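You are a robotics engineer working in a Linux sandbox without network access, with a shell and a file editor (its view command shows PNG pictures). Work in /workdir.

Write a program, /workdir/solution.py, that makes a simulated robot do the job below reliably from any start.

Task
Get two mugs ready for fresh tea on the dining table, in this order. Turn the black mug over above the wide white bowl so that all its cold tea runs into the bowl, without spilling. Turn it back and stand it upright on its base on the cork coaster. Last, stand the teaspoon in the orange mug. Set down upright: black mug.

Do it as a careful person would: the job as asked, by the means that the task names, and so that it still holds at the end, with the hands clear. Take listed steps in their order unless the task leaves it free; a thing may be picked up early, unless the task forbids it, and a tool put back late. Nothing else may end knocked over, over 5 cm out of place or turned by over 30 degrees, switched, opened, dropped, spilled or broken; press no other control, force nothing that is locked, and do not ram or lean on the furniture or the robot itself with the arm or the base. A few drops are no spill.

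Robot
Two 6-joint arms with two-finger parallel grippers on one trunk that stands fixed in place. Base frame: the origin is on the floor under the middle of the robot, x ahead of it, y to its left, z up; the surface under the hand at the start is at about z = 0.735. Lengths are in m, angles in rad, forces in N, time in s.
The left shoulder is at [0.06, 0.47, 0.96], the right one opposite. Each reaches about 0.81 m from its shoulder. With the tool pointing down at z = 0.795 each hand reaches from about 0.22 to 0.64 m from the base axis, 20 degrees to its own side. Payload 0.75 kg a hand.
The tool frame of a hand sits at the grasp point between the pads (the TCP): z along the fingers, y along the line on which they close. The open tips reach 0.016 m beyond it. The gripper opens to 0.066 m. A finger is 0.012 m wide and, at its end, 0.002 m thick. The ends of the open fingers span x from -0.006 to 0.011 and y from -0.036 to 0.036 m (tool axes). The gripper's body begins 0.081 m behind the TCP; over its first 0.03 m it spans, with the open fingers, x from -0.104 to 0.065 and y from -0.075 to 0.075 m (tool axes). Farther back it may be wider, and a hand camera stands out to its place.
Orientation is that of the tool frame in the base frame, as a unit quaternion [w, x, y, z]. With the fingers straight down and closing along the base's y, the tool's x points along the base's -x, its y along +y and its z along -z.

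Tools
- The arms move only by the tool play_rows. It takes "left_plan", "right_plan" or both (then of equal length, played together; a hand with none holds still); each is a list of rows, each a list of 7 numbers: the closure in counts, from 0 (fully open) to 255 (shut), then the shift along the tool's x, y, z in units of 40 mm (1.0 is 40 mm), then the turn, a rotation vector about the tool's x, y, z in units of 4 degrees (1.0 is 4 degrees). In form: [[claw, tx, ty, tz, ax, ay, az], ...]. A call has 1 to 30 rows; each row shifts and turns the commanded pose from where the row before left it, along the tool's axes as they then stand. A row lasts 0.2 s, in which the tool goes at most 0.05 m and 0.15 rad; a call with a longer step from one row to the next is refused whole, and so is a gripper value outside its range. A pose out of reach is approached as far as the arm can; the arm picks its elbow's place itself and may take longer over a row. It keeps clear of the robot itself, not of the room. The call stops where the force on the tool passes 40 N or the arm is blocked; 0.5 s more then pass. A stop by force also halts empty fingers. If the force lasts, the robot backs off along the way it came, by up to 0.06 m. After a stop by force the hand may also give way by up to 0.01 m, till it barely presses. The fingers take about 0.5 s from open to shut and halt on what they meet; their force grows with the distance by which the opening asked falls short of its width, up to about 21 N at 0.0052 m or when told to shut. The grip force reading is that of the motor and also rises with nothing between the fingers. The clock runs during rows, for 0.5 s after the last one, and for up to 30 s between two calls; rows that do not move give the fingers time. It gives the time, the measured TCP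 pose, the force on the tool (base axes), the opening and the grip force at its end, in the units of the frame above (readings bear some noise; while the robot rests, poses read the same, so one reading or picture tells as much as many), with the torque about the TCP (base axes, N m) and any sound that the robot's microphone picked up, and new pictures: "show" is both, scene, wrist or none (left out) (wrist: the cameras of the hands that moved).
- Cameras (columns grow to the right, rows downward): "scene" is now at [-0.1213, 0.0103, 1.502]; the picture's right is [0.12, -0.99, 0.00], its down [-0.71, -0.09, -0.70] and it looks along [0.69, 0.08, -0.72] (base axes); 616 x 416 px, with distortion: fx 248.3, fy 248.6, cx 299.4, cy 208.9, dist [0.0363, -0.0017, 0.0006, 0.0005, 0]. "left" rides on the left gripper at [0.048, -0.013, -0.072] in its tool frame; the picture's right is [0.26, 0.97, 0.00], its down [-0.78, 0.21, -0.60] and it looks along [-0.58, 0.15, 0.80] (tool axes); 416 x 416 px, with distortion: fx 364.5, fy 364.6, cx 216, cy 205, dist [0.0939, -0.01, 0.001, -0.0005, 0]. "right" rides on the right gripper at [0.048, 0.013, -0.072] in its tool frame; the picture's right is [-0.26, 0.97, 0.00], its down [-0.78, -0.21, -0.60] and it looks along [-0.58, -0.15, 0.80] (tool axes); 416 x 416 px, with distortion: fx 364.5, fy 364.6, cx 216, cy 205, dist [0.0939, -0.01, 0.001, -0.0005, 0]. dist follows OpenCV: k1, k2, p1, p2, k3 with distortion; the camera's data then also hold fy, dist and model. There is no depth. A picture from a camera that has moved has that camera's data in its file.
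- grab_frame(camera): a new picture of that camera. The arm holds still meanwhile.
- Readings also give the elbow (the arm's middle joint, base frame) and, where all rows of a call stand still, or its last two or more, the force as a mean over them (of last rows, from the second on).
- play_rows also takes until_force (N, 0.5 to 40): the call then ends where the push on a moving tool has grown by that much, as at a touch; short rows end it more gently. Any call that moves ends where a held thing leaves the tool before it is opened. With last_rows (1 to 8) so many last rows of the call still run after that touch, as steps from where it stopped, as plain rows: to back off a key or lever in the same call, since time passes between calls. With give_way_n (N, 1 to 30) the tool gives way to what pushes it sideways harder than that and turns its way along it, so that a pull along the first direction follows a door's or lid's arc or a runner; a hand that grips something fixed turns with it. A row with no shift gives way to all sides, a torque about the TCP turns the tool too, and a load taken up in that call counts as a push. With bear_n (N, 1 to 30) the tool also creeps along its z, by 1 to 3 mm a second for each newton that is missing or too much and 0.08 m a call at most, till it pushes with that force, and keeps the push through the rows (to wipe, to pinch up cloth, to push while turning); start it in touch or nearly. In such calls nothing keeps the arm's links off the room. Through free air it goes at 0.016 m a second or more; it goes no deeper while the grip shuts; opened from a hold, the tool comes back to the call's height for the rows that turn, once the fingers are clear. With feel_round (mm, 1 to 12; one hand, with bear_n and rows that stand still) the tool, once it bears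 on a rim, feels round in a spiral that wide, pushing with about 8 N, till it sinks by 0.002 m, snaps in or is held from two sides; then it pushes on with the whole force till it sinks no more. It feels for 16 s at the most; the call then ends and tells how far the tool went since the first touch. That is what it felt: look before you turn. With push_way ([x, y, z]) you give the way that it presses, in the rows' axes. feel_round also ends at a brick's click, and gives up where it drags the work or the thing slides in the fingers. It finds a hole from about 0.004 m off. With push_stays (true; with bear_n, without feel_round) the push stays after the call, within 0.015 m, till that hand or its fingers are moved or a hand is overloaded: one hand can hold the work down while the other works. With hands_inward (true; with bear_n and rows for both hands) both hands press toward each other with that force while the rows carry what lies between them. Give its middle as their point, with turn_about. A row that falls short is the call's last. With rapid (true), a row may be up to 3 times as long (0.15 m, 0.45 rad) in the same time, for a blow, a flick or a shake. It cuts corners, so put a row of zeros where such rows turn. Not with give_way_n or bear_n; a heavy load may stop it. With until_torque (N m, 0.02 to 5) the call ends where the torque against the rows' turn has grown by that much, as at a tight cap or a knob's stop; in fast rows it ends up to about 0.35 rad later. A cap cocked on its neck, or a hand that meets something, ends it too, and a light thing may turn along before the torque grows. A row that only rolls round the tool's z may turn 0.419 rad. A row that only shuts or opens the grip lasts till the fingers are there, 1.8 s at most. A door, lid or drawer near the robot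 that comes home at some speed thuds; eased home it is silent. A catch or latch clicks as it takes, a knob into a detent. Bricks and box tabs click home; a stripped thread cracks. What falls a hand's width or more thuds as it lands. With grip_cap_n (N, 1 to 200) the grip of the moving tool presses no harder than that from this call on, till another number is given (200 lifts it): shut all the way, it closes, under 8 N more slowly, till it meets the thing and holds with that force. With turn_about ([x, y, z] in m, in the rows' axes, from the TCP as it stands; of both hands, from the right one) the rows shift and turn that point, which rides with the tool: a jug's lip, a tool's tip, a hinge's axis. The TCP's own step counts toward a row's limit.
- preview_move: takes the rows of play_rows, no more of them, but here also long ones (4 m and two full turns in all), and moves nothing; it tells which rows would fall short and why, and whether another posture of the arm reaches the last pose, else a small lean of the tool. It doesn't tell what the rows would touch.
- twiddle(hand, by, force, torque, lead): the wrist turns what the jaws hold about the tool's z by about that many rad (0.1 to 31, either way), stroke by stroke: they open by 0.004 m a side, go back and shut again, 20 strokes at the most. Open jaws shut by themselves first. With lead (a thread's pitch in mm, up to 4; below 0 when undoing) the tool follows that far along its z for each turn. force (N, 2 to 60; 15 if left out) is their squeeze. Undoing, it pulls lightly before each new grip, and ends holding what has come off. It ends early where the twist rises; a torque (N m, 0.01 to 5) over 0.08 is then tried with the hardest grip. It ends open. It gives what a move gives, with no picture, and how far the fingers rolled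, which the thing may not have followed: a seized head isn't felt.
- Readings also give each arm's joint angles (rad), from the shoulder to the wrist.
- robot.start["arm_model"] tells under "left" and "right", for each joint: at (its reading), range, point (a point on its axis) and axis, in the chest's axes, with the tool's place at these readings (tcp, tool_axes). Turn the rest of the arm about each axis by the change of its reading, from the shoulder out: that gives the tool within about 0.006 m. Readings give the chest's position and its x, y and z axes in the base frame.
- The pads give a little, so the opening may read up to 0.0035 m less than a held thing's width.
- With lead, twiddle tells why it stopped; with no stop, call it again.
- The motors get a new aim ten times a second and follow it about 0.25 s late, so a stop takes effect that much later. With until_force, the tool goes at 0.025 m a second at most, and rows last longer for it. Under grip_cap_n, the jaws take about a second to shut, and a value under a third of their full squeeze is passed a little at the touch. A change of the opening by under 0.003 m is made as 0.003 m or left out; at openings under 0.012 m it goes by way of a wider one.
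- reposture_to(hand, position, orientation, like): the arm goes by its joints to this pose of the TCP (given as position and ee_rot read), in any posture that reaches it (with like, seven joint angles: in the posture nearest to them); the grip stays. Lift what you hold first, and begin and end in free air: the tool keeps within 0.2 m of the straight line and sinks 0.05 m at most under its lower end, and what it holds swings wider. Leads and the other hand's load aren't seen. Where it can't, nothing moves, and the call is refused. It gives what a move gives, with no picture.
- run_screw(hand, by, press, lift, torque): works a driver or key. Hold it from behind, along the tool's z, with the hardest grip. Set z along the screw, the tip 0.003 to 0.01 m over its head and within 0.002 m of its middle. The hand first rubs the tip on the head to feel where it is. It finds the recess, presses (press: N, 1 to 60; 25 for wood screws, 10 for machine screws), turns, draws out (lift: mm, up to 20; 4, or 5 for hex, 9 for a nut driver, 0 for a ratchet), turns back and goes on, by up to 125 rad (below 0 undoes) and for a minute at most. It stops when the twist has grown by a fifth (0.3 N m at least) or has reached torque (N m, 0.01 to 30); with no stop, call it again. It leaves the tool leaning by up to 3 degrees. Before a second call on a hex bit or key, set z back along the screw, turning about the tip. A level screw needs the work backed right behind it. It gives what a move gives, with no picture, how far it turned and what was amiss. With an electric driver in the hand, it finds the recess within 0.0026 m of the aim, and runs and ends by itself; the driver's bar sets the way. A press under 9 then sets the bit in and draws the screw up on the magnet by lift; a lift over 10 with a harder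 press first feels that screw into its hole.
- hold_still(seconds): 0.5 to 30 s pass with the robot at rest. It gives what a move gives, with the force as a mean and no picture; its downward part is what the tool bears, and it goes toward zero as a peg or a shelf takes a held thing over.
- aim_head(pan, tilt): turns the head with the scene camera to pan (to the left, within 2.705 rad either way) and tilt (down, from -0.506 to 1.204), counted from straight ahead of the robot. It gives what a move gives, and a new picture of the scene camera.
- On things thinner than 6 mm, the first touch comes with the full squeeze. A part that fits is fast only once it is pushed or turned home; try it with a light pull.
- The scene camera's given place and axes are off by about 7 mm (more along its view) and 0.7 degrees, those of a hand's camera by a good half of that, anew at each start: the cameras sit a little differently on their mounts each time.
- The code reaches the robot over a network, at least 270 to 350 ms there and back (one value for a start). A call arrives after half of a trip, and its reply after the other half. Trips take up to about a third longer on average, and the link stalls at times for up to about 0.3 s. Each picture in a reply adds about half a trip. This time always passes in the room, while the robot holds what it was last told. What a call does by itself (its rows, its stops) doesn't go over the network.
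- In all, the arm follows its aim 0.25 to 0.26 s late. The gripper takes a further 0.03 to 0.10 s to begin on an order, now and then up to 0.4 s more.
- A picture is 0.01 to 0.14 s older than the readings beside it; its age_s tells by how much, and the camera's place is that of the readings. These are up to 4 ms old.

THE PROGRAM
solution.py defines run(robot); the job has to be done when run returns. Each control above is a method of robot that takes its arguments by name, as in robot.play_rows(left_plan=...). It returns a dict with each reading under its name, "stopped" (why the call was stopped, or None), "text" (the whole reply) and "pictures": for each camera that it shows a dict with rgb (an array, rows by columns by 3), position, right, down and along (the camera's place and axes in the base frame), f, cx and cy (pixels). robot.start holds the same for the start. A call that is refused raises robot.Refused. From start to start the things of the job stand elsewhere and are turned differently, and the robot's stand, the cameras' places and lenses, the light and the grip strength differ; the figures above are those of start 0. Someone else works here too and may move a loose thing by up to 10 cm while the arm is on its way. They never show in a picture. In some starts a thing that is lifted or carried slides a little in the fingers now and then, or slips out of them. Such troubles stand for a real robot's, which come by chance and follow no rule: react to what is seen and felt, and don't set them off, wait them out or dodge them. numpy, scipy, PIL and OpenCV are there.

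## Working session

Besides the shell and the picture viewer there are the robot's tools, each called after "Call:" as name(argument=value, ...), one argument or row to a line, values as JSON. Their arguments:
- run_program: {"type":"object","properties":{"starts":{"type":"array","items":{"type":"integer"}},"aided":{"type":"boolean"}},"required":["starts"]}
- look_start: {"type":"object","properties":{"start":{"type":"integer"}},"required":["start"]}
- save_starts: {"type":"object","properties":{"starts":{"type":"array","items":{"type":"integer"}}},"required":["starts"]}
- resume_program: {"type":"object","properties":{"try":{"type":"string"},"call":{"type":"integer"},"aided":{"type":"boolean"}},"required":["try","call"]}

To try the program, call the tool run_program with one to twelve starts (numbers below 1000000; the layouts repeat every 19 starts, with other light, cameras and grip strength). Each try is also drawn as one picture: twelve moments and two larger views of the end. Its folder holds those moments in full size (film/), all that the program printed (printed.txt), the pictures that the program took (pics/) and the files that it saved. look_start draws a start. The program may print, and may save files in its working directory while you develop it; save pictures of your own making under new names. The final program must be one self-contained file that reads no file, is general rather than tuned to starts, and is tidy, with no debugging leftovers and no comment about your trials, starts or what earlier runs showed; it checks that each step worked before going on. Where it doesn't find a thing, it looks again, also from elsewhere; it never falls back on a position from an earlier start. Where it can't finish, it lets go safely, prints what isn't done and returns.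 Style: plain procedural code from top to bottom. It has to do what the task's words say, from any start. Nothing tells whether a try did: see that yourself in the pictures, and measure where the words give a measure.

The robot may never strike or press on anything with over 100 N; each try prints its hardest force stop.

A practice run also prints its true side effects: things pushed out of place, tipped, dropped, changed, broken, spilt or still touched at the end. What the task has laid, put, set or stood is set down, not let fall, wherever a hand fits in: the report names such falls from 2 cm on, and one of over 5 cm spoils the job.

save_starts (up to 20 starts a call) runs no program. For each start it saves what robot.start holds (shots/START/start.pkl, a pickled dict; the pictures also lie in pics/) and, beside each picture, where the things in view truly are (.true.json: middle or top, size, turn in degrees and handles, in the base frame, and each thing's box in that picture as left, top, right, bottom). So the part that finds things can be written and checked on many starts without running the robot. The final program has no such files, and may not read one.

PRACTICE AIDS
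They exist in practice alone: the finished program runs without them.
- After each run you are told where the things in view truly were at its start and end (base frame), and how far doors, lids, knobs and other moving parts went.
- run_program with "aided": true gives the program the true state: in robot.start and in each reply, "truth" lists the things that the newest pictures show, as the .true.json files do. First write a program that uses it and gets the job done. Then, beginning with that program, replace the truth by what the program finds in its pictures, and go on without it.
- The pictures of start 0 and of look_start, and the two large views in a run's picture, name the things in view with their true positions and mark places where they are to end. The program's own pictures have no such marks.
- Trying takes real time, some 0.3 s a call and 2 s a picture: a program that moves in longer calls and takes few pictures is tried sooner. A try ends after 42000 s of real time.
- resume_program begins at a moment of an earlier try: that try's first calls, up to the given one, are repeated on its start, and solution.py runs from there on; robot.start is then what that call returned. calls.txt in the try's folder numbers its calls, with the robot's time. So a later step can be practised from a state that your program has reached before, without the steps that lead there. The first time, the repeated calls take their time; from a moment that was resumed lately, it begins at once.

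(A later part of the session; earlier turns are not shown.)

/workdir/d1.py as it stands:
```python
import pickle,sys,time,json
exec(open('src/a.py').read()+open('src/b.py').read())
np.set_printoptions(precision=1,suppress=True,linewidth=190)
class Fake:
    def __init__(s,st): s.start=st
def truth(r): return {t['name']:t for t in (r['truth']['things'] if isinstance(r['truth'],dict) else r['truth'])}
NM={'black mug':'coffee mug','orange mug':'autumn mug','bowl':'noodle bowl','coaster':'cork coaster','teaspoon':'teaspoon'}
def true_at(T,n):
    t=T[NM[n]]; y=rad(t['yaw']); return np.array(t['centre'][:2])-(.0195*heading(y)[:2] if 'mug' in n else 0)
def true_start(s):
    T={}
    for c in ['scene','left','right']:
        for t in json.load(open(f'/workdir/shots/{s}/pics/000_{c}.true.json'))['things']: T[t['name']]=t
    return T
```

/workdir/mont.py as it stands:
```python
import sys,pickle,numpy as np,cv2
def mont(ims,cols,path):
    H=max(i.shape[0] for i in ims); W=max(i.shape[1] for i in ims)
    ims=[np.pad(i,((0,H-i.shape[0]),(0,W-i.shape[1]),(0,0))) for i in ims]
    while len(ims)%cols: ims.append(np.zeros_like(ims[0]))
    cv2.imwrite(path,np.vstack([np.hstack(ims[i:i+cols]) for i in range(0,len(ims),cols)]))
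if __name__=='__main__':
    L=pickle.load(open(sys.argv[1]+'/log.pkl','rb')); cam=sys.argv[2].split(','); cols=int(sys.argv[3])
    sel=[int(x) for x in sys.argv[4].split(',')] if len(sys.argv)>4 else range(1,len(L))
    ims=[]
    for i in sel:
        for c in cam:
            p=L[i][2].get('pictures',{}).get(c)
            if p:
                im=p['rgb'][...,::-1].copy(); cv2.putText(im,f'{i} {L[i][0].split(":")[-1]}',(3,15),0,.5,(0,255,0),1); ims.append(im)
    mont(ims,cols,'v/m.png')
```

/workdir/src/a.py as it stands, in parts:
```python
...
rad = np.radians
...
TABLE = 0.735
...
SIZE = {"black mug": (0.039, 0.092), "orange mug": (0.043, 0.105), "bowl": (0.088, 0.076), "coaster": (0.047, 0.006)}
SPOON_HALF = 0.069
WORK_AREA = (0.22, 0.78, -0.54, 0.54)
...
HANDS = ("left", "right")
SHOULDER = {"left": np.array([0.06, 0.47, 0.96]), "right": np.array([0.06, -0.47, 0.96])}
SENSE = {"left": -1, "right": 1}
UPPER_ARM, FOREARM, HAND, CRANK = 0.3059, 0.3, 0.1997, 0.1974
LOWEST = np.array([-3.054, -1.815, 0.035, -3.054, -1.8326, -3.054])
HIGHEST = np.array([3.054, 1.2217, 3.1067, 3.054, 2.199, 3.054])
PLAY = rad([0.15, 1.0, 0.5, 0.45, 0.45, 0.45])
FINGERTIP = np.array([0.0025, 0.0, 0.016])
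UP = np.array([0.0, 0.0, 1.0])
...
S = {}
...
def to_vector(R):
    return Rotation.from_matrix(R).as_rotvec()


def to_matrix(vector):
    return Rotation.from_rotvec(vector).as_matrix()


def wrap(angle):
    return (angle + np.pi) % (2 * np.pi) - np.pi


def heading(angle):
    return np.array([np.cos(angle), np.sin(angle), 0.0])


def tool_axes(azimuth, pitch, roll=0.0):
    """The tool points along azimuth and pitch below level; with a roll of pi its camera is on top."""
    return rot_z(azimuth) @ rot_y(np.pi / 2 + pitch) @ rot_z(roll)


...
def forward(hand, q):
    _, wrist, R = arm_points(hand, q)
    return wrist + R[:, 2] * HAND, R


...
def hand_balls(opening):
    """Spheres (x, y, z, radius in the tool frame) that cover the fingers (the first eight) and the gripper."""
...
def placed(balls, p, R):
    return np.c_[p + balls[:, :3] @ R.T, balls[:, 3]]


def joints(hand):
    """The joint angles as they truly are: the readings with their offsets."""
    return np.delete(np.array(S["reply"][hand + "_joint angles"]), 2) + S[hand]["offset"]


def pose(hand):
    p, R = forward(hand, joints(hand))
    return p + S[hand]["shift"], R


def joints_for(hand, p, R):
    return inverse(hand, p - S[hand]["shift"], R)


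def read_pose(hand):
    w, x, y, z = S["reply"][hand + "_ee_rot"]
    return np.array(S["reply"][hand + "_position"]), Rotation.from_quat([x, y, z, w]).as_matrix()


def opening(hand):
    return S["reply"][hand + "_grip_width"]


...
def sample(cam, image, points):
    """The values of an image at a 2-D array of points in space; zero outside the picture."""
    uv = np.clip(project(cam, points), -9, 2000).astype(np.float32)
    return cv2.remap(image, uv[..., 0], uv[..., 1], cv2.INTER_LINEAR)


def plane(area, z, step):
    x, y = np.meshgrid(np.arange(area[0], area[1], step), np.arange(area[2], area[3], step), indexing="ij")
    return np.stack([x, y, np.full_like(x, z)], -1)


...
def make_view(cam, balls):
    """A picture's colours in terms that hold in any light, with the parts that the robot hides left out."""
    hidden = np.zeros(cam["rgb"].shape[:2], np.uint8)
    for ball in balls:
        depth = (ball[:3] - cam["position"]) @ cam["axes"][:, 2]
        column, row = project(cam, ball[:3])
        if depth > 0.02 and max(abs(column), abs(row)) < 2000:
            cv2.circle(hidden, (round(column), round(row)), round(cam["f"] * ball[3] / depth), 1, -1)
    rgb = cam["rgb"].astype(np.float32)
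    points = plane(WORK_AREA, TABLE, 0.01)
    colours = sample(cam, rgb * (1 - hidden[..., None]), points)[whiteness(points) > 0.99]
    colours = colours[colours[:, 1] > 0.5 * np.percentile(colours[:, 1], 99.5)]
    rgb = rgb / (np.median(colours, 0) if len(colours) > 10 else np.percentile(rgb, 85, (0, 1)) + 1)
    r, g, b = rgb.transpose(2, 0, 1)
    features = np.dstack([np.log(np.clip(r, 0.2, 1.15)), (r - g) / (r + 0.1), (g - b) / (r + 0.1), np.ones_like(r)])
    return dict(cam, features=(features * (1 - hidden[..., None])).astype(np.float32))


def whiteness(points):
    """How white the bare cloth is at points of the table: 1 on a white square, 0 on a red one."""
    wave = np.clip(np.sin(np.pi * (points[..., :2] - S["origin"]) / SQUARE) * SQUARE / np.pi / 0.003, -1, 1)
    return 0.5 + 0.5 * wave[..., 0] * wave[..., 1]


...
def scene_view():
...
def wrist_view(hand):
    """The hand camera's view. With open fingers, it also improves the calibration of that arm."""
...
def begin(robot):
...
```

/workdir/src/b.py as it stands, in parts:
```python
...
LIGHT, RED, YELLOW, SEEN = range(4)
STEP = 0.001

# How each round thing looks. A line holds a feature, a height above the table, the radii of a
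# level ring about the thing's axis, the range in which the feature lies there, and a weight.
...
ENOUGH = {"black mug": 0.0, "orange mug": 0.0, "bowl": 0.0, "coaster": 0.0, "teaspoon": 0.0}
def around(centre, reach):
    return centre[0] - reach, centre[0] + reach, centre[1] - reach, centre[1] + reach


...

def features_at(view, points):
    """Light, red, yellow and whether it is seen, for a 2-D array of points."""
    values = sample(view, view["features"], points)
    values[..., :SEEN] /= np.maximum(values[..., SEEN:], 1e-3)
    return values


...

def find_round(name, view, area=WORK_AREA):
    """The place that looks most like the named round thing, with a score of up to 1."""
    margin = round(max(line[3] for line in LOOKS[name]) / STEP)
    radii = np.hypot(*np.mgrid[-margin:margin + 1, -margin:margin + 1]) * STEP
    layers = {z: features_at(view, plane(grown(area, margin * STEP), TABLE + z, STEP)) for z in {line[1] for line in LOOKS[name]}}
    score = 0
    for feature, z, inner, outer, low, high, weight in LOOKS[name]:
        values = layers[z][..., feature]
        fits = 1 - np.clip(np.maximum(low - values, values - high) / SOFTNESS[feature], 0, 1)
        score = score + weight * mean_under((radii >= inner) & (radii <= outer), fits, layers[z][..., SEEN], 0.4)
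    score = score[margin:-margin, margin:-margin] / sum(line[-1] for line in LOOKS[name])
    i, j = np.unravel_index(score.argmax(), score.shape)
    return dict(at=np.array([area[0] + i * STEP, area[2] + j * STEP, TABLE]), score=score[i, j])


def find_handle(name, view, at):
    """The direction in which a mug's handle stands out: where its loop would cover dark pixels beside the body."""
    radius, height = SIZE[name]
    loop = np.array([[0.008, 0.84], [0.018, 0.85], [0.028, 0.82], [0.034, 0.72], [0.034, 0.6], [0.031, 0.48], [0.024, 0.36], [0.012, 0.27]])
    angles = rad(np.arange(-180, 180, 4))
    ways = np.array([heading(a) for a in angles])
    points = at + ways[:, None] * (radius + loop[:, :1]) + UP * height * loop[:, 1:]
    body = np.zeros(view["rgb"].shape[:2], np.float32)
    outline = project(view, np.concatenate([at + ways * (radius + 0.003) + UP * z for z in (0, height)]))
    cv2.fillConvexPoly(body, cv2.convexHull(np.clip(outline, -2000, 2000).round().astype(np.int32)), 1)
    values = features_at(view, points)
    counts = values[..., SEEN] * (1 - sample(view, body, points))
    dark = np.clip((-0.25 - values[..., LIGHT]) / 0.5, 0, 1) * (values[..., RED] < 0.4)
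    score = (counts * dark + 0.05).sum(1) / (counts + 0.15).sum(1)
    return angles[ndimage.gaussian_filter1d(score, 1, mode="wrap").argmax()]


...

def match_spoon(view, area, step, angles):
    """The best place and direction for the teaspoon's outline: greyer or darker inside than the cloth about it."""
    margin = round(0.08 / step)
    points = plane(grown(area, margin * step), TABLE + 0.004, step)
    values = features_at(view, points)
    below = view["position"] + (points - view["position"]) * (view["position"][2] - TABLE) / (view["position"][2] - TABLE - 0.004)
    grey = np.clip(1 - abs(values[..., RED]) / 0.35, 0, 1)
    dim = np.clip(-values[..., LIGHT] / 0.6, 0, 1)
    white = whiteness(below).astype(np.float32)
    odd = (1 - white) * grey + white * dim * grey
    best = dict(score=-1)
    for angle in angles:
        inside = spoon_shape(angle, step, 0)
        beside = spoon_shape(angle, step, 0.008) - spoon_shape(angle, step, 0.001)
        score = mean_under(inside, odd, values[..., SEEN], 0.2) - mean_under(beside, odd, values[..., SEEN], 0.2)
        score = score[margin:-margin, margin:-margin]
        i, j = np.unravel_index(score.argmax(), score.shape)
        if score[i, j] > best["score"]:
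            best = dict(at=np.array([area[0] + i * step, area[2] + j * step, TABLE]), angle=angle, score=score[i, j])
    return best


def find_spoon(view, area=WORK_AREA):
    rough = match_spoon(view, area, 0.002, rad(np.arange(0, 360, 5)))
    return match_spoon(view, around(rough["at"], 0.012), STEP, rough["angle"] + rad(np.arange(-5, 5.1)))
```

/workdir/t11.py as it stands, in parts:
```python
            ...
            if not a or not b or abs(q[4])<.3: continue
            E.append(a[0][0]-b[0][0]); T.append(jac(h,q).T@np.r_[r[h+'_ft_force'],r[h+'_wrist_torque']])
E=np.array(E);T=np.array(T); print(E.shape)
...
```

```bash
cd /workdir && python - <<'E'
s=open('src/b.py').read()
s=s.replace('''def features_at(view, points):
    """Light, red, yellow and whether it is seen, for a 2-D array of points."""
    values = sample(view, view["features"], points)
''','''def features_at(views, points):
    """Light, red, yellow and whether it is seen, for a 2-D array of points, from the first view that shows each."""
    values = np.zeros(points.shape[:2] + (4,), np.float32)
    for view in views:
        values += (1 - values[..., SEEN:]) * sample(view, view["features"], points)
''')
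s=s.replace('def find_round(name, view, area=WORK_AREA)','def find_round(name, views, area)').replace('z: features_at(view,','z: features_at(views,')
s=s.replace('''    values = features_at(view, points)
    counts''','''    values = features_at([view], points)
    counts''')
s=s.replace('def match_spoon(view,','def match_spoon(views,').replace('''    values = features_at(view, points)
    below = view["position"] + (points - view["position"]) * (view["position"][2] - TABLE) / (view["position"][2] - TABLE - 0.004)
''','''    values = features_at(views, points)
''').replace('whiteness(below)','whiteness(points)').replace('TABLE + 0.004, step','TABLE + 0.002, step')
s=s[:s.index('def find_spoon')]+'''def find_spoon(views, area):
    rough = match_spoon(views, area, 0.002, rad(np.arange(0, 360, 5)))
    return match_spoon(views, around(rough["at"], 0.012), STEP, rough["angle"] + rad(np.arange(-5, 5.1)))


def find(name, views, reach=None):
    """Look for a thing in the views, within reach of its last place or anywhere. Remember and return it, or None."""
    area = around(S["things"][name]["at"], reach) if reach else WORK_AREA
    thing = find_spoon(views, area) if name == "teaspoon" else find_round(name, views, area)
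    if thing["score"] < ENOUGH[name]:
        return None
    if name == "black mug":
        thing["angle"] = find_handle(name, views[0], thing["at"])
    S["things"][name] = thing
    return thing


def map_clutter(view):
    """For each centimetre of the table, the distance to the nearest large dark thing."""
    values = features_at([view], plane(CLUTTER_AREA, TABLE, 0.01))
    dark = (values[..., LIGHT] < -0.35) & (values[..., SEEN] > 0.5)
    large = ndimage.binary_opening(ndimage.binary_closing(dark), np.hypot(*np.mgrid[-4:5, -4:5]) < 4.6)
    S["clutter"] = ndimage.distance_transform_edt(~large) * 0.01 if large.any() else np.ones(large.shape)


'''
s=s.replace('STEP = 0.001\n','STEP = 0.001\nCLUTTER_AREA = (0.25, 0.95, -0.75, 0.75)\n')
open('src/b.py','w').write(s)
E
cat > src/c.py <<'E'
# ---------------------------------------------------------------- moving

def play(hand, poses, **options):
    """Command a hand through poses, given as its readings would give them."""
    arm = S[hand]
    p, R = arm["aim"]
    rows = []
    for p2, R2 in poses:
        turn = to_vector(R.T @ R2)
        count = int(max(np.linalg.norm(p2 - p) / 0.045, np.linalg.norm(turn) / 0.14)) + 1
        for i in range(count):
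            shift = (R @ to_matrix(turn * i / count)).T @ (p2 - p) / count
            rows.append([arm["claw"]] + np.r_[shift / 0.04, turn / count / rad(4)].tolist())
        p, R = p2, R2
    for i in range(0, len(rows), 30):
        S["reply"] = S["robot"].play_rows(**{hand + "_plan": rows[i:i + 30]}, **options)
        if S["reply"]["stopped"]:
            arm["aim"] = read_pose(hand)
            raise RuntimeError(f"the {hand} arm was stopped: {S['reply']['stopped']}")
    arm["aim"] = (p, R)


def set_claw(hand, claw):
    S[hand]["claw"] = claw
    play(hand, [S[hand]["aim"]] * 3)


def follow(hand, path, learn=True):
    """Take the joints along a path, commanding ahead of it by their sag and play. The sag is learnt at the end."""
    arm = S[hand]
    before, poses = joints(hand), []
    for q in path:
        arm["lean"] = np.clip(arm["lean"] + (q - before) / 0.005, -1, 1)
        poses.append(forward(hand, q - arm["offset"] + arm["sag"] + PLAY * arm["lean"]))
        before = q
    play(hand, poses)
    if learn:
        arm["sag"] = np.clip(arm["sag"] + np.clip(path[-1] - joints(hand), -0.03, 0.03), -0.09, 0.09)


def joint_path(hand, poses):
    """The joint angles for a list of poses, without jumps from the present ones."""
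    path = [joints(hand)]
    for p, R in poses:
        path.append(path[-1] + wrap(joints_for(hand, p, R) - path[-1]))
    return path[1:]


def between(start, end, speed):
    """Poses on the straight way from one pose to another, speed (m) or a tenth of a radian apart."""
    (p, R), (p2, R2) = start, end
    turn = to_vector(R.T @ R2)
    count = int(max(np.linalg.norm(p2 - p) / speed, np.linalg.norm(turn) / 0.1)) + 1
    return [(p + (p2 - p) * t, R @ to_matrix(turn * t)) for t in np.arange(1, count + 1) / count]


def go_straight(hand, p, R, speed=0.025, within=0.01):
    """Move in a straight line, and make up for what the soft joints fall short."""
    path = joint_path(hand, between(pose(hand), (p, R), speed))
    follow(hand, path)
    for _ in range(3):
        if np.linalg.norm(pose(hand)[0] - p) < within:
            break
        follow(hand, path[-1:])


def swing(hand, p, R):
    """Go to a pose by turning all joints evenly; for long ways high above the table."""
    start, end = joints(hand), joints_for(hand, p, R)
    count = int(abs(end - start).max() / 0.12) + 1
    follow(hand, [start + (end - start) * t for t in np.arange(1, count + 1) / count])


def rise(hand, height):
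    p, R = pose(hand)
    if p[2] < height - 0.01:
        go_straight(hand, np.r_[p[:2], height], R, 0.02, 0.02)


def lower_to_touch(hand, p, R, beyond):
    """Go down in short steps toward a pose, and at most beyond it, until the hand no longer follows."""
    start = pose(hand)[0][2]
    for z in np.arange(start - 0.005, p[2] - beyond - 0.001, -0.005):
        target = joint_path(hand, [(np.r_[p[:2], z], R)])
        before = pose(hand)[0][2]
        follow(hand, target, learn=False)
        now = pose(hand)[0][2]
        if now - z > 0.005 and before - now < 0.002:
            return True
    return False


def park(hand):
    """Take the open hand up and out of the scene camera's view."""
    rise(hand, 1.0)
    S[hand]["claw"] = 0
    swing(hand, SHOULDER[hand] + [0.21, 0.0, 0.19], tool_axes(0, np.pi / 2))


# ---------------------------------------------------------------- choosing poses

def clearance(balls, ignore):
    """How far each sphere is from the round things on the table and from the robot's own platform."""
    x, y, z, r = np.moveaxis(balls, -1, 0)
    gap = np.maximum(x - 0.18, z - 0.84)
    for name in ("black mug", "orange mug", "bowl"):
        if name not in ignore:
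            at, (radius, height) = S["things"][name]["at"], SIZE[name]
            aside = np.hypot(x - at[0], y - at[1]) - radius - (0.04 if "mug" in name else 0)
            above = z - TABLE - height
            gap = np.minimum(gap, np.where((aside > 0) & (above > 0), np.hypot(aside, above), np.maximum(aside, above)))
    return gap - r


def crowding(hand, p, R, ignore, width=0.035):
    """A cost for the hand coming near anything. The clutter's height isn't known, so it is taken to widen upward."""
    balls = placed(hand_balls(width), p, R)
    cells = (balls[:, :2] - CLUTTER_AREA[::2]).T / 0.01
    clutter = ndimage.map_coordinates(S["clutter"], cells, order=1, mode="nearest") - balls[:, 3] - 0.3 * (balls[:, 2] - TABLE)
    gap = min(clearance(balls, ignore).min(), (balls[8:, 2] - balls[8:, 3]).min() - TABLE)
    return (max(0, 0.025 - gap) / 0.008) ** 2 + (max(0, 0.04 - clutter.min()) / 0.035) ** 2


def reach_of(hand, p, R):
    return np.linalg.norm(p - R[:, 2] * HAND - S[hand]["shift"] - SHOULDER[hand])


def strain(hand, p, R):
    """A cost for a stretched arm, a straight wrist and joints near their ends."""
    q = joints_for(hand, p, R) - S[hand]["offset"]
    room = np.minimum(q - LOWEST, HIGHEST - q).min()
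    return ((max(0, reach_of(hand, p, R) - 0.55) / 0.012) ** 2 + (max(0, rad(25) - q[4]) / rad(4)) ** 2
            + (max(0, rad(12) - room) / rad(2)) ** 2)


def bearing(hand, at):
    return np.arctan2(at[1] - SHOULDER[hand][1], at[0] - SHOULDER[hand][0])


def within_reach(hand, p, R):
    """The position p, drawn toward the shoulder as far as the arm needs."""
    wrist = p - R[:, 2] * HAND - S[hand]["shift"] - SHOULDER[hand]
    level = np.hypot(wrist[0], wrist[1])
    excess = max(0, level - np.sqrt(max(0.555 ** 2 - wrist[2] ** 2, 0.01)))
    return p - np.r_[wrist[:2], 0] / level * excess


E
cat > src/d.py <<'E'
# ---------------------------------------------------------------- looking

def search(name):
    """Find a thing: with the scene camera, again with the empty hands out of the way, then from elsewhere."""
    if find(name, [scene_view()]):
        return S["things"][name]
    free = [hand for hand in HANDS if len(S[hand]["load"]) == 0]
    for hand in free:
        park(hand)
    for pan in (0.3, -0.3, 0.0):
        S["reply"] = {**S["reply"], **S["robot"].aim_head(pan=pan, tilt=0.87)}
        if find(name, [scene_view()]):
            return S["things"][name]
    for hand in free:
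        for x, y in ((0.33, 0.25), (0.33, 0.05), (0.48, 0.05), (0.48, 0.22)):
            swing(hand, np.array([x, -SENSE[hand] * y, 1.06]), tool_axes(0, rad(105)))
            if find(name, [wrist_view(hand)]):
                return S["things"][name]
        park(hand)
    raise RuntimeError(f"the {name} was not found")


def survey():
    for hand in HANDS:
        wrist_view(hand)
        park(hand)
    S["reply"] = {**S["reply"], **S["robot"].aim_head(pan=0.0, tilt=0.87)}
    map_clutter(scene_view())
    for name in ("bowl", "black mug", "coaster", "orange mug", "teaspoon"):
        search(name)


def has_moved(name, views, by):
    """Look again near a thing's last place, and tell whether it is no longer there."""
    before = S["things"][name]
    now = find(name, views, 0.13)
    if now is None:
        return True
    return np.linalg.norm(now["at"] - before["at"]) > by or abs(wrap(now.get("angle", 0) - before.get("angle", 0))) > rad(20)


# ---------------------------------------------------------------- the black mug

PINCH_PITCH = rad(65)
PINCH_DEPTH = 0.027


def pinch_pose(at, azimuth, side):
    """The left hand's pose with the rim of the mug at `at` between its fingers; side 1 is the mug's left."""
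    R = tool_axes(azimuth, PINCH_PITCH, np.pi)
    tip = at + side * 0.036 * heading(azimuth + np.pi / 2) + 0.008 * heading(azimuth) + UP * (SIZE["black mug"][1] - PINCH_DEPTH)
    return tip - R @ FINGERTIP, R


def pinch_azimuths(at, side):
    """The wrist has the roll to turn the mug over only if the hand points off the arm's plane, away from the pinch."""
    return bearing("left", at) - side * rad(np.arange(15, 165, 5))


def choose_pinch(mug):
    options = []
    for side in (1, -1):
        for azimuth in pinch_azimuths(mug["at"], side):
            p, R = pinch_pose(mug["at"], azimuth, side)
            handle = abs(wrap(mug["angle"] - azimuth - side * np.pi / 2))
            cost = strain("left", p, R) + crowding("left", p, R, ["black mug"]) + (1.5 if side < 0 else 0)
            cost += (max(0, rad(70) - handle) / rad(10)) ** 2 + (max(0, handle - rad(115)) / rad(35)) ** 2
            cost += (abs(wrap(azimuth - bearing("left", mug["at"]))) / rad(100)) ** 2
            options.append((cost, azimuth, side))
    return min(options)[1:]


def pick_up_mug():
    mug = search("black mug")
    for _ in range(5):
        azimuth, side = choose_pinch(mug)
        p, R = pinch_pose(mug["at"], azimuth, side)
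        rise("left", 0.95)
        swing("left", within_reach("left", p + UP * 0.15, R), R)
        if not has_moved("black mug", [wrist_view("left"), scene_view()], 0.012):
            p, R = pinch_pose(S["things"]["black mug"]["at"], azimuth, side)
            go_straight("left", p + UP * 0.05, R, within=0.004)
            if not has_moved("black mug", [wrist_view("left"), scene_view()], 0.008):
                break
            rise("left", 0.95)
        mug = search("black mug")
    else:
        raise RuntimeError("the black mug does not stay in one place")
    mug = S["things"]["black mug"]
    p, R = pinch_pose(mug["at"], azimuth, side)
    S["left"]["claw"] = 130
    go_straight("left", p + UP * 0.04, R, within=0.003)
    go_straight("left", p, R, 0.008, 0.003)
    set_claw("left", 255)
    if not 0.0025 < opening("left") < 0.013:
        raise RuntimeError("the fingers did not close on the mug's rim")
    p, R = pose("left")
    base = mug["at"]
    S["hold"] = dict(side=side, base=R.T @ (base - p), up=R.T @ UP, taken_from=base)
    body = [np.r_[base + UP * z, 0.047] for z in (0.026, 0.066)] + [np.r_[base + UP * 0.05 + 0.052 * heading(mug["angle"]), 0.03]]
    S["left"]["load"] = placed(np.array(body), -R.T @ p, R.T)
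    go_straight("left", p + UP * 0.04, R, 0.01, 0.008)
    check_hold()


def check_hold():
    if opening("left") < 0.002:
        raise RuntimeError("the mug has slipped out of the fingers")


def upright_pose(at, azimuth):
    """The left hand's pose that stands the held mug upright with its base at `at`."""
    R = tool_axes(azimuth, PINCH_PITCH, np.pi)
    axis = np.cross(R @ S["hold"]["up"], UP)
    R = to_matrix(axis) @ R
    return at - R @ S["hold"]["base"], R


def carry(p, R):
    """Bring the upright mug to a pose, its base well above the bowl's rim on the way."""
    height = TABLE + 0.2
    rise("left", height)
    start = pose("left")
    poses = between(start, (np.r_[p[:2], max(p[2], height)], R), 0.025)
    follow("left", joint_path("left", [(within_reach("left", p2, R2), R2) for p2, R2 in poses]))
    check_hold()
    go_straight("left", p, R, 0.02, 0.006)
    check_hold()


def pour_poses(bowl, azimuth, early):
    """Poses that turn the mug over with its lip above the bowl, the mug's tilt in each, and their cost.

    The hand rolls by half a turn while it swings from pointing down to pointing up. The more of
    that swing comes early, the farther the arm reaches.
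    """
    hold, (radius, height) = S["hold"], SIZE["black mug"]
    balls = np.r_[hand_balls(0.006), S["left"]["load"]]
    heights = np.arange(0.82, 1.12, 0.004)
    axes, places, tilts, cost = [], [], [], early
    for t in np.linspace(0, 1, 49):
        pitch = np.interp(t, [0, 0.3, 0.65, 1], [PINCH_PITCH, PINCH_PITCH * (0.8 - 0.4 * early), 0, rad(-48)])
        R = tool_axes(azimuth, pitch, np.pi + hold["side"] * np.pi * t)
        up = R @ hold["up"]
        tilt = np.arccos(np.clip(up[2], -1, 1))
        lip = R @ hold["base"] + up * height + up * (radius * up[2] + 0.008) / max(np.sin(tilt), 0.6)
        wanted = np.r_[bowl[:2] - lip[:2], 0.92]
        p = within_reach("left", wanted, R)
        trial = placed(balls, np.r_[p[:2], 0], R) + heights[:, None, None] * np.r_[UP, 0]
        gaps = np.minimum(clearance(trial, ["black mug"]), trial[..., 2] - trial[..., 3] - TABLE - 0.015).min(1)
        p[2] = heights[np.argmax(gaps > 0.022)]
        if rad(35) < tilt < rad(125):
            cost += (np.linalg.norm((p - wanted)[:2]) / 0.03) ** 2 + 0.5 * max(0, p[2] + lip[2] - radius - 0.86)
        axes.append(R)
        places.append(p)
        tilts.append(tilt)
    places = np.array(places)
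    places[:, 2] = ndimage.gaussian_filter1d(ndimage.maximum_filter1d(places[:, 2], 3), 1.5, mode="nearest")
    poses = list(zip(places, axes))
    return poses, np.array(tilts), cost + max(strain("left", p, R) for p, R in poses)


def choose_pour(bowl):
    options = [pour_poses(bowl, bearing("left", bowl) - S["hold"]["side"] * rad(off), early) for off in (20, 30, 40, 50) for early in (0, 1)]
    return min(options, key=lambda option: option[2])[:2]


def pour():
    search("bowl")
    for _ in range(4):
        poses, tilts = choose_pour(S["things"]["bowl"]["at"])
        carry(*poses[0])
        if not has_moved("bowl", [scene_view()], 0.012):
            break
        search("bowl")
    else:
        raise RuntimeError("the bowl does not stay in one place")
    marks = [0] + [int(np.argmax(tilts > rad(angle))) for angle in (25, 50, 80, 112, 140)] + [len(poses) - 1]
    for start, end in zip(marks, marks[1:]):
        stretch = poses[start + 1:end + 1]
        if rad(50) < tilts[end] < rad(125):
            stretch = [step for pair in zip(poses[start:], stretch) for step in between(*pair, 0.005)] + stretch[-1:] * 3
        follow("left", joint_path("left", stretch))
        check_hold()
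    S["reply"] = {**S["reply"], **S["robot"].hold_still(seconds=1.5)}
    for start, end in zip(marks[::-2], marks[-3::-2]):
        follow("left", joint_path("left", poses[end:start][::-1]))
        check_hold()


def choose_stand(at):
    options = [upright_pose(at, azimuth) for azimuth in pinch_azimuths(at, S["hold"]["side"])[:18]]
    costs = [strain("left", p, R) + crowding("left", p, R, ["black mug"]) + 0.02 * i
             + (max(0, 0.02 - clearance(placed(S["left"]["load"], p, R), ["black mug"]).min()) / 0.008) ** 2
             for i, (p, R) in enumerate(options)]
    return options[int(np.argmin(costs))]


def set_mug_down(p, R):
    go_straight("left", p + UP * 0.02, R, 0.015, 0.003)
    if not lower_to_touch("left", p, R, 0.025):
        raise RuntimeError("the mug did not touch down")
    S["things"]["black mug"]["at"] = np.r_[(p + R @ S["hold"]["base"])[:2], TABLE]
    release("left", 130, UP * 0.06)


def release(hand, claw, way):
    set_claw(hand, claw)
    S[hand]["load"] = np.zeros((0, 4))
    p, R = pose(hand)
    go_straight(hand, p + way, R, 0.012, 0.03)


def stand_mug_on_coaster():
    search("coaster")
    for _ in range(4):
        p, R = choose_stand(S["things"]["coaster"]["at"] + UP * SIZE["coaster"][1])
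        carry(within_reach("left", p + UP * 0.11, R), R)
        if not has_moved("coaster", [scene_view()], 0.004):
            break
        search("coaster")
    else:
        raise RuntimeError("the coaster does not stay in one place")
    set_mug_down(p, R)
    park("left")


E
cat > src/e.py <<'E'
# ---------------------------------------------------------------- the teaspoon

def spoon_grip_pose(spoon, lean, roll):
    """The right hand's pose with its fingertips on the table beside the handle's end, leaning away from the spoon's bowl."""
    R = tool_axes(spoon["angle"], np.pi / 2 - lean, roll)
    tip = spoon["at"] - heading(spoon["angle"]) * (SPOON_HALF - 0.016) + UP * 0.006 * np.sin(lean)
    return tip - R @ FINGERTIP, R


def spoon_in_hand(spoon, p, R):
    """The tip of the spoon's bowl and the spoon's direction, in the frame of the hand that takes it."""
    way = heading(spoon["angle"])
    return dict(tip=R.T @ (spoon["at"] + way * SPOON_HALF + UP * 0.007 - p), way=R.T @ way)


def choose_insertion(held):
    """The right hand's pose that holds the spoon a little aslant in the orange mug, just above its floor; and its cost."""
    at = S["things"]["orange mug"]["at"]
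    lean = np.arcsin(held["way"][2])
    options = []
    for azimuth in bearing("right", at) + rad(np.arange(-90, 31, 10)):
        for slant in rad([12, 20]):
            R = tool_axes(azimuth, lean + slant, 0 if held["way"][0] > 0 else np.pi)
            p = at + UP * 0.012 - heading(azimuth) * 0.05 * np.tan(slant) - R @ held["tip"]
            cost = sum(strain("right", p + UP * z, R) + crowding("right", p + UP * z, R, ["orange mug"], 0.02) for z in (0, 0.12))
            options.append((cost + ((lean + slant - rad(40)) / rad(20)) ** 2, p, R))
    return min(options, key=lambda option: option[0])


def choose_spoon_grip(spoon):
    options = []
    for lean in rad([5, 15, 25]):
        for roll in (0, np.pi):
            p, R = spoon_grip_pose(spoon, lean, roll)
            cost = sum(strain("right", p + UP * z, R) + crowding("right", p + UP * z, R, []) for z in (0, 0.08))
            options.append((cost + choose_insertion(spoon_in_hand(spoon, p, R))[0], lean, roll))
    return min(options)[1:]


def pick_up_spoon():
    spoon = search("teaspoon")
    for _ in range(5):
        lean, roll = choose_spoon_grip(spoon)
        p, R = spoon_grip_pose(spoon, lean, roll)
        rise("right", 1.0)
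        swing("right", within_reach("right", p + UP * 0.28, R), R)
        wrist_view("right")
        go_straight("right", p + UP * 0.14, R)
        if not has_moved("teaspoon", [wrist_view("right"), scene_view()], 0.012):
            p, R = spoon_grip_pose(S["things"]["teaspoon"], lean, roll)
            go_straight("right", p + UP * 0.04, R, within=0.004)
            if not has_moved("teaspoon", [wrist_view("right"), scene_view()], 0.008):
                break
        rise("right", 1.0)
        spoon = search("teaspoon")
    else:
        raise RuntimeError("the teaspoon does not stay in one place")
    spoon = S["things"]["teaspoon"]
    p, R = spoon_grip_pose(spoon, lean, roll)
    S["right"]["claw"] = 110
    go_straight("right", p + UP * 0.012, R, 0.01, 0.003)
    if not lower_to_touch("right", p, R, 0.02):
        raise RuntimeError("the fingers did not reach the table")
    set_claw("right", 255)
    if not 0.006 < opening("right") < 0.02:
        raise RuntimeError("the fingers did not close on the teaspoon's handle")
    held = spoon_in_hand(spoon, *pose("right"))
    S["right"]["load"] = np.array([np.r_[held["tip"] - held["way"] * back, 0.015] for back in np.linspace(0.015, 0.115, 5)])
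    go_straight("right", p + UP * 0.05, R, 0.01)
    if opening("right") < 0.006:
        raise RuntimeError("the teaspoon has slipped out of the fingers")
    return held


def stand_spoon_in_mug(held):
    rise("right", 1.03)
    search("orange mug")
    for _ in range(4):
        _, p, R = choose_insertion(held)
        swing("right", within_reach("right", p + UP * 0.19 - R[:, 2] * [0.08, 0.08, 0], R), R)
        go_straight("right", p + UP * 0.125, R, within=0.004)
        if not has_moved("orange mug", [scene_view(), wrist_view("right")], 0.006):
            break
        search("orange mug")
    else:
        raise RuntimeError("the orange mug does not stay in one place")
    go_straight("right", p + UP * 0.05, R, 0.012, 0.004)
    go_straight("right", p, R, 0.008, 0.004)
    release("right", 130, -R[:, 2] * 0.07 + UP * 0.01)
    park("right")


def run(robot):
    begin(robot)
    try:
        survey()
        pick_up_mug()
        pour()
        stand_mug_on_coaster()
        stand_spoon_in_mug(pick_up_spoon())
    except RuntimeError as trouble:
        print("Not done:", trouble)
E
cat > t16.py <<'E'
exec(open('d1.py').read()+''.join(open(f'src/{c}.py').read() for c in 'cde'))
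D=np.degrees
for s in range(19):
    begin(Fake(pickle.load(open(f'shots/{s}/start.pkl','rb')))); T=true_start(s); map_clutter(scene_view())
    for n in NM: S['things'][n]=dict(at=np.r_[true_at(T,n),TABLE],angle=rad(T[NM[n]]['yaw']+(90 if n=='teaspoon' else 0)))
    t0=time.time(); mug=S['things']['black mug']; az,side=choose_pinch(mug); p,R=pinch_pose(mug['at'],az,side); base=mug['at']
    o=f"{s} side {side} D {D(wrap(az-bearing('left',base))):.0f} h {D(abs(wrap(mug['angle']-az-side*np.pi/2))):.0f} st {strain('left',p,R):.1f} cr {crowding('left',p,R,['black mug']):.1f}"
    S["hold"] = dict(side=side, base=R.T @ (base - p), up=R.T @ UP, taken_from=base)
    body = [np.r_[base + UP * z, 0.047] for z in (0.026, 0.066)] + [np.r_[base + UP * 0.05 + 0.052 * heading(mug["angle"]), 0.03]]
    S["left"]["load"] = placed(np.array(body), -R.T @ p, R.T)
    b=S['things']['bowl']['at']
    opts=[(pour_poses(b,bearing('left',b)-side*rad(off),e),off,e) for off in (20,30,40,50) for e in (0,1)]
    (P,tl,c),off,e=min(opts,key=lambda o:o[0][2]); Q=np.array([joints_for('left',*x) for x in P])
    def lip(p,R):
        up=R@S['hold']['up']; d=-UP+up*up[2]; return p+R@S['hold']['base']+up*.092+.039*d/np.linalg.norm(d)
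    LL=np.array([lip(*x) for x,t in zip(P,tl) if rad(45)<t<rad(120)])
    o+=f" | pour {off},{e} c {c:.1f} tilt {D(tl[-1]):.0f} lipz {LL[:,2].min():.3f}-{LL[:,2].max():.3f} off {np.linalg.norm(LL[:,:2]-b[:2],axis=1).max():.3f} zend {P[-1][0][2]:.2f} dq {D(abs(np.diff(Q,axis=0)).max()):.0f} q5 {D(Q[:,4].min()):.0f}"
    c=S['things']['coaster']['at']; p,R=choose_stand(c+UP*.006); o+=f" | stand r {reach_of('left',p,R):.3f} q6 {D(joints_for('left',p,R)[5]):.0f} cr {crowding('left',p,R,['black mug']):.1f}"
    S['things']['black mug']['at']=c
    sp=S['things']['teaspoon']; lean,roll=choose_spoon_grip(sp); p,R=spoon_grip_pose(sp,lean,roll); c,p2,R2=choose_insertion(spoon_in_hand(sp,p,R))
    o+=f" | sp {D(lean):.0f},{D(roll):.0f} st {strain('right',p,R):.1f} cr {crowding('right',p,R,[]):.1f} ins {c:.1f} az {D(np.arctan2(R2[1,2],R2[0,2])):.0f} p {D(-np.arcsin(R2[2,2])):.0f} t {time.time()-t0:.1f}"
    print(o)
E
python t16.py
```

```text
0 side 1 D -85 h 136 st 0.0 cr 0.0 | pour 30,1 c 2.4 tilt 163 lipz 0.862-0.918 off 0.008 zend 0.98 dq 11 q5 38 | stand r 0.411 q6 139 cr 0.0 | sp 5,0 st 0.0 cr 5.2 ins 36.8 az -18 p 17 t 0.1
1 side 1 D -15 h 93 st 0.0 cr 12.0 | pour 30,1 c 2.7 tilt 163 lipz 0.849-0.926 off 0.008 zend 0.98 dq 11 q5 38 | stand r 0.553 q6 126 cr 3.7 | sp 5,180 st 0.0 cr 0.1 ins 25.3 az -47 p 17 t 0.1
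2 side 1 D -15 h 137 st 0.0 cr 12.0 | pour 20,1 c 77.2 tilt 163 lipz 0.842-0.904 off 0.068 zend 0.96 dq 10 q5 26 | stand r 0.469 q6 146 cr 0.0 | sp 5,0 st 0.0 cr 1.5 ins 11.0 az -11 p 17 t 0.1
3 side 1 D -55 h 120 st 0.0 cr 0.0 | pour 20,1 c 4.7 tilt 163 lipz 0.857-0.909 off 0.008 zend 0.98 dq 11 q5 27 | stand r 0.498 q6 148 cr 0.0 | sp 5,0 st 1.7 cr 0.0 ins 23.7 az -21 p 25 t 0.1
4 side 1 D -15 h 75 st 0.0 cr 0.0 | pour 20,1 c 19.5 tilt 163 lipz 0.840-0.900 off 0.020 zend 0.98 dq 11 q5 26 | stand r 0.464 q6 145 cr 0.0 | sp 15,0 st 0.0 cr 0.0 ins 0.1 az -2 p 35 t 0.1
5 side 1 D -15 h 135 st 0.0 cr 0.0 | pour 20,1 c 22.4 tilt 163 lipz 0.842-0.904 off 0.023 zend 0.98 dq 11 q5 26 | stand r 0.399 q6 129 cr 0.0 | sp 15,0 st 0.0 cr 0.3 ins 0.2 az -18 p 35 t 0.1
6 side 1 D -75 h 72 st 0.0 cr 0.0 | pour 20,1 c 14.9 tilt 163 lipz 0.841-0.902 off 0.014 zend 0.98 dq 11 q5 26 | stand r 0.460 q6 145 cr 0.0 | sp 5,180 st 0.0 cr 2.9 ins 25.0 az -66 p 17 t 0.1
7 side 1 D -20 h 91 st 0.0 cr 13.5 | pour 30,1 c 1.9 tilt 163 lipz 0.840-0.900 off 0.008 zend 0.98 dq 11 q5 37 | stand r 0.538 q6 152 cr 0.0 | sp 5,0 st 1.6 cr 0.0 ins 9.0 az -2 p 17 t 0.1
8 side 1 D -45 h 73 st 0.0 cr 0.0 | pour 20,1 c 12.5 tilt 163 lipz 0.841-0.904 off 0.011 zend 0.98 dq 11 q5 27 | stand r 0.507 q6 149 cr 0.0 | sp 15,0 st 0.0 cr 0.0 ins 5.0 az -13 p 27 t 0.1
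9 side 1 D -20 h 105 st 0.0 cr 0.0 | pour 30,1 c 1.9 tilt 163 lipz 0.840-0.900 off 0.008 zend 0.98 dq 11 q5 37 | stand r 0.513 q6 150 cr 0.0 | sp 5,0 st 0.0 cr 3.4 ins 0.6 az -27 p 25 t 0.1
10 side 1 D -70 h 122 st 0.0 cr 0.0 | pour 20,1 c 33.4 tilt 163 lipz 0.860-0.900 off 0.032 zend 0.97 dq 10 q5 26 | stand r 0.472 q6 146 cr 0.0 | sp 5,180 st 0.0 cr 0.0 ins 22.6 az -52 p 17 t 0.1
11 side 1 D -25 h 102 st 0.0 cr 0.0 | pour 30,0 c 1.0 tilt 163 lipz 0.850-0.897 off 0.008 zend 0.98 dq 13 q5 35 | stand r 0.571 q6 154 cr 0.0 | sp 5,0 st 0.0 cr 1.9 ins 0.6 az -46 p 25 t 0.1
12 side 1 D -35 h 120 st 0.0 cr 12.0 | pour 20,1 c 29.1 tilt 163 lipz 0.857-0.900 off 0.028 zend 0.97 dq 11 q5 26 | stand r 0.394 q6 128 cr 0.0 | sp 15,0 st 0.0 cr 0.0 ins 1.5 az -36 p 27 t 0.1
13 side 1 D -145 h 69 st 0.0 cr 0.0 | pour 20,1 c 3.4 tilt 163 lipz 0.840-0.900 off 0.008 zend 0.98 dq 13 q5 26 | stand r 0.523 q6 150 cr 0.0 | sp 5,180 st 0.0 cr 2.7 ins 25.8 az -53 p 17 t 0.1
14 side 1 D -80 h 122 st 0.0 cr 0.0 | pour 20,1 c 2.9 tilt 163 lipz 0.860-0.900 off 0.008 zend 0.98 dq 13 q5 26 | stand r 0.520 q6 150 cr 0.0 | sp 5,0 st 0.0 cr 1.6 ins 0.8 az -38 p 25 t 0.1
15 side 1 D -55 h 124 st 0.0 cr 0.0 | pour 20,1 c 3.4 tilt 163 lipz 0.860-0.900 off 0.008 zend 0.98 dq 13 q5 26 | stand r 0.389 q6 127 cr 0.0 | sp 5,0 st 0.0 cr 0.0 ins 0.6 az -26 p 25 t 0.1
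16 side 1 D -70 h 71 st 0.0 cr 0.0 | pour 20,1 c 39.8 tilt 163 lipz 0.840-0.900 off 0.037 zend 0.96 dq 10 q5 26 | stand r 0.517 q6 150 cr 0.0 | sp 25,0 st 0.0 cr 0.0 ins 17.9 az -50 p 37 t 0.1
17 side 1 D -80 h 126 st 0.0 cr 0.0 | pour 30,1 c 1.9 tilt 163 lipz 0.861-0.900 off 0.008 zend 0.98 dq 11 q5 37 | stand r 0.533 q6 151 cr 0.0 | sp 5,0 st 0.0 cr 3.0 ins 2.3 az -29 p 17 t 0.1
18 side 1 D -125 h 70 st 0.0 cr 0.0 | pour 30,0 c 0.3 tilt 163 lipz 0.842-0.897 off 0.008 zend 0.98 dq 13 q5 35 | stand r 0.466 q6 145 cr 0.0 | sp 25,0 st 0.0 cr 0.0 ins 0.0 az -31 p 37 t 0.1
```

```bash
cd /workdir && sed -i 's/reach_of(hand, p, R) - 0.55) \/ 0.012/reach_of(hand, p, R) - 0.56) \/ 0.012/; s/max(0.555 \*\* 2/max(0.572 ** 2/' src/c.py && cat > src/dev.py <<'E'


import pickle, sys, copy, traceback
_run = run
class _Spy:
    def __init__(s, robot):
        s._r = robot; s.start = robot.start; s.Refused = robot.Refused; s.log = [dict(name='start', kw={}, r=robot.start, where='')]
    def __getattr__(s, name):
        f = getattr(s._r, name)
        def call(**kw):
            fr = sys._getframe(1); names = []
            while fr and fr.f_code.co_name != 'run': names.append(f'{fr.f_code.co_name}'); fr = fr.f_back
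            st = {k: copy.deepcopy(S[k]) for k in ('things', 'hold', 'origin') if k in S}
            for h in HANDS: st[h] = {k: copy.deepcopy(v) for k, v in S[h].items() if k not in ('camera', 'brightest', 'sightings')}
            r = f(**kw)
            s.log.append(dict(name=name, kw=kw, r=r, S=st, where='>'.join(names[::-1])))
            return r
        return call
def run(robot):
    spy = _Spy(robot)
    try: _run(spy)
    except Exception: traceback.print_exc(file=sys.stdout)
    finally:
        print('calls', len(spy.log), 't', S['reply'].get('t'))
        pickle.dump(spy.log, open('log.pkl', 'wb'))
E
cat > mk.sh <<'E'
mkdev() { cat src/{a,b,c,d,e}.py src/dev.py > solution.py; }
mkfinal() { cat src/{a,b,c,d,e}.py > solution.py; }
E
. mk.sh; mkdev; python -c "import solution"; python t16.py | cut -d'|' -f2
```

```text
 pour 30,0 c 3.2 tilt 163 lipz 0.861-0.915 off 0.008 zend 0.98 dq 13 q5 36 
 pour 30,1 c 3.3 tilt 163 lipz 0.849-0.926 off 0.008 zend 0.98 dq 11 q5 38 
 pour 20,1 c 73.3 tilt 163 lipz 0.842-0.904 off 0.051 zend 0.96 dq 11 q5 26 
 pour 20,1 c 4.3 tilt 163 lipz 0.857-0.910 off 0.008 zend 0.98 dq 13 q5 27 
 pour 20,1 c 16.7 tilt 163 lipz 0.840-0.905 off 0.008 zend 0.98 dq 11 q5 26 
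 pour 20,1 c 18.9 tilt 163 lipz 0.842-0.904 off 0.008 zend 0.98 dq 11 q5 26 
 pour 20,1 c 12.2 tilt 163 lipz 0.841-0.908 off 0.008 zend 0.98 dq 11 q5 26 
 pour 30,0 c 2.8 tilt 163 lipz 0.842-0.897 off 0.008 zend 0.98 dq 13 q5 36 
 pour 20,1 c 10.3 tilt 163 lipz 0.841-0.909 off 0.008 zend 0.98 dq 11 q5 27 
 pour 30,0 c 2.7 tilt 163 lipz 0.842-0.897 off 0.008 zend 0.98 dq 13 q5 36 
 pour 20,1 c 28.1 tilt 163 lipz 0.860-0.900 off 0.015 zend 0.98 dq 11 q5 26 
 pour 30,0 c 1.1 tilt 163 lipz 0.850-0.897 off 0.008 zend 0.98 dq 13 q5 35 
 pour 20,1 c 24.1 tilt 163 lipz 0.857-0.900 off 0.011 zend 0.98 dq 11 q5 26 
 pour 20,1 c 3.2 tilt 163 lipz 0.840-0.900 off 0.008 zend 0.98 dq 13 q5 26 
 pour 20,1 c 3.1 tilt 163 lipz 0.860-0.900 off 0.008 zend 0.98 dq 13 q5 26 
 pour 20,1 c 3.2 tilt 163 lipz 0.860-0.900 off 0.008 zend 0.98 dq 13 q5 26 
 pour 20,1 c 34.1 tilt 163 lipz 0.840-0.900 off 0.020 zend 0.98 dq 11 q5 26 
 pour 30,0 c 2.5 tilt 163 lipz 0.861-0.897 off 0.008 zend 0.98 dq 13 q5 36 
 pour 30,0 c 0.2 tilt 163 lipz 0.842-0.897 off 0.008 zend 0.98 dq 13 q5 35 
```

Call:
run_program(
  starts=[0],
  aided=true,
)

```text
start 0: the program ran to its end; ended at 61 s after 47 calls; force stops 0; side effects: none; picture: runs/007_start0/film.png
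truly, at the start (base frame, m): coffee mug middle [0.44, 0.146, 0.781], turned -170.0 degrees; noodle bowl middle [0.419, -0.019, 0.773], turned -172.0 degrees; cork coaster middle [0.504, 0.291, 0.738], turned -117.0 degrees; teaspoon middle [0.355, -0.296, 0.74], turned -7.0 degrees; autumn mug middle [0.508, -0.197, 0.788], turned 16.0 degrees; plastic box lid middle [0.575, -0.425, 0.988], turned 130.0 degrees
truly, at the end (base frame, m): coffee mug middle [0.44, 0.146, 0.781], turned -170.0 degrees; noodle bowl middle [0.419, -0.019, 0.773], turned -172.0 degrees; cork coaster middle [0.504, 0.291, 0.738], turned -117.0 degrees; teaspoon middle [0.355, -0.296, 0.74], turned -7.0 degrees; autumn mug middle [0.508, -0.197, 0.788], turned 16.0 degrees; round trivet middle [0.722, 0.061, 0.739], turned 90.0 degrees; plastic box lid middle [0.575, -0.425, 0.988], turned 130.0 degrees; plastic tub middle [0.395, -0.51, 0.805], turned 90.0 degrees
Not done: the black mug does not stay in one place
calls 48 t 60.5
```

```bash
cd /workdir && cat > d2.py <<'E'
exec(open('d1.py').read()+''.join(open(f'src/{c}.py').read() for c in 'cde'))
import copy,glob
from mont import mont
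D=np.degrees
def load(d): return pickle.load(open(glob.glob(f'runs/{d}*')[0]+'/log.pkl','rb'))
def restore(L,i):
    """state as it was when reply i came in"""
    begin(Fake(L[0]['r'])); st=copy.deepcopy(L[min(i+1,len(L)-1)]['S'])
    for h in HANDS: S[h].update(st.pop(h))
    S.update(st); r={}
    for l in L[:i+1]: r={**r,**l['r']}
    S['reply']=r
def listing(L,a=1,b=None):
    for i,l in list(enumerate(L))[a:b]:
        restore(L,i); h='right' if 'right_plan' in l['kw'] else 'left'; p,R=pose(h); r=S['reply']
        print(i,f"{r['t']:.1f}",l['name'][:4],l['kw'].get('camera',len(l['kw'].get(h+'_plan',[]))),l['where'].replace('>follow>play','').replace('>picture_of',''),h[0],p*1e3,'w',r[h+'_grip_width'],'F',np.array(r[h+'_ft_force']),'sag',D(S[h]['sag']),r['stopped'] or '')
def pics(L,sel=None,cams=('scene','left','right'),cols=5):
    ims=[]
    for i,l in enumerate(L):
        if sel is not None and i not in sel: continue
        for c in cams:
            p=l['r'].get('pictures',{}).get(c)
            if p:
                im=p['rgb'][...,::-1].copy()
                if c=='scene': im=cv2.resize(im[50:330,160:440],(416,416))
                cv2.putText(im,f"{i} {l['where'].split('>')[0]}",(3,15),0,.5,(0,255,0),1); ims.append(im)
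    mont(ims,cols,'v/m.png')
E
cat > t17.py <<'E'
exec(open('d2.py').read())
L=load('007'); pics(L,range(6,24))
for i in range(6,24):
    print(i,L[i]['where'],L[i]['name'],list(L[i]['r'].keys())[:30] if i in(7,) else '',{k:(v['at']*1e3,round(float(v['score']),2),round(D(v.get('angle',0)))) for k,v in L[i]['S']['things'].items() if k=='black mug'})
E
python t17.py
```

```text
6 pick_up_mug>wrist_view>picture_of grab_frame  {'black mug': (array([458., 154., 735.]), 0.72, -156)}
7 pick_up_mug>scene_view>picture_of grab_frame ['stopped', 'text', 'taken', 'truth', 'pictures'] {'black mug': (array([458., 154., 735.]), 0.72, -156)}
8 pick_up_mug>go_straight>follow>play play_rows  {'black mug': (array([460., 155., 735.]), 0.83, -172)}
9 pick_up_mug>wrist_view>picture_of grab_frame  {'black mug': (array([460., 155., 735.]), 0.83, -172)}
10 pick_up_mug>scene_view>picture_of grab_frame  {'black mug': (array([460., 155., 735.]), 0.83, -172)}
11 pick_up_mug>rise>go_straight>follow>play play_rows  {'black mug': (array([460., 154., 735.]), 0.84, 116)}
12 pick_up_mug>search>scene_view>picture_of grab_frame  {'black mug': (array([460., 154., 735.]), 0.84, 116)}
13 pick_up_mug>swing>follow>play play_rows  {'black mug': (array([458., 154., 735.]), 0.72, -156)}
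14 pick_up_mug>wrist_view>picture_of grab_frame  {'black mug': (array([458., 154., 735.]), 0.72, -156)}
15 pick_up_mug>scene_view>picture_of grab_frame  {'black mug': (array([458., 154., 735.]), 0.72, -156)}
16 pick_up_mug>go_straight>follow>play play_rows  {'black mug': (array([460., 155., 735.]), 0.82, -172)}
17 pick_up_mug>go_straight>follow>play play_rows  {'black mug': (array([460., 155., 735.]), 0.82, -172)}
18 pick_up_mug>wrist_view>picture_of grab_frame  {'black mug': (array([460., 155., 735.]), 0.82, -172)}
19 pick_up_mug>scene_view>picture_of grab_frame  {'black mug': (array([460., 155., 735.]), 0.82, -172)}
20 pick_up_mug>rise>go_straight>follow>play play_rows  {'black mug': (array([460., 154., 735.]), 0.84, 116)}
21 pick_up_mug>search>scene_view>picture_of grab_frame  {'black mug': (array([460., 154., 735.]), 0.84, 116)}
22 pick_up_mug>swing>follow>play play_rows  {'black mug': (array([458., 154., 735.]), 0.72, -156)}
23 pick_up_mug>wrist_view>picture_of grab_frame  {'black mug': (array([458., 154., 735.]), 0.72, -156)}
```

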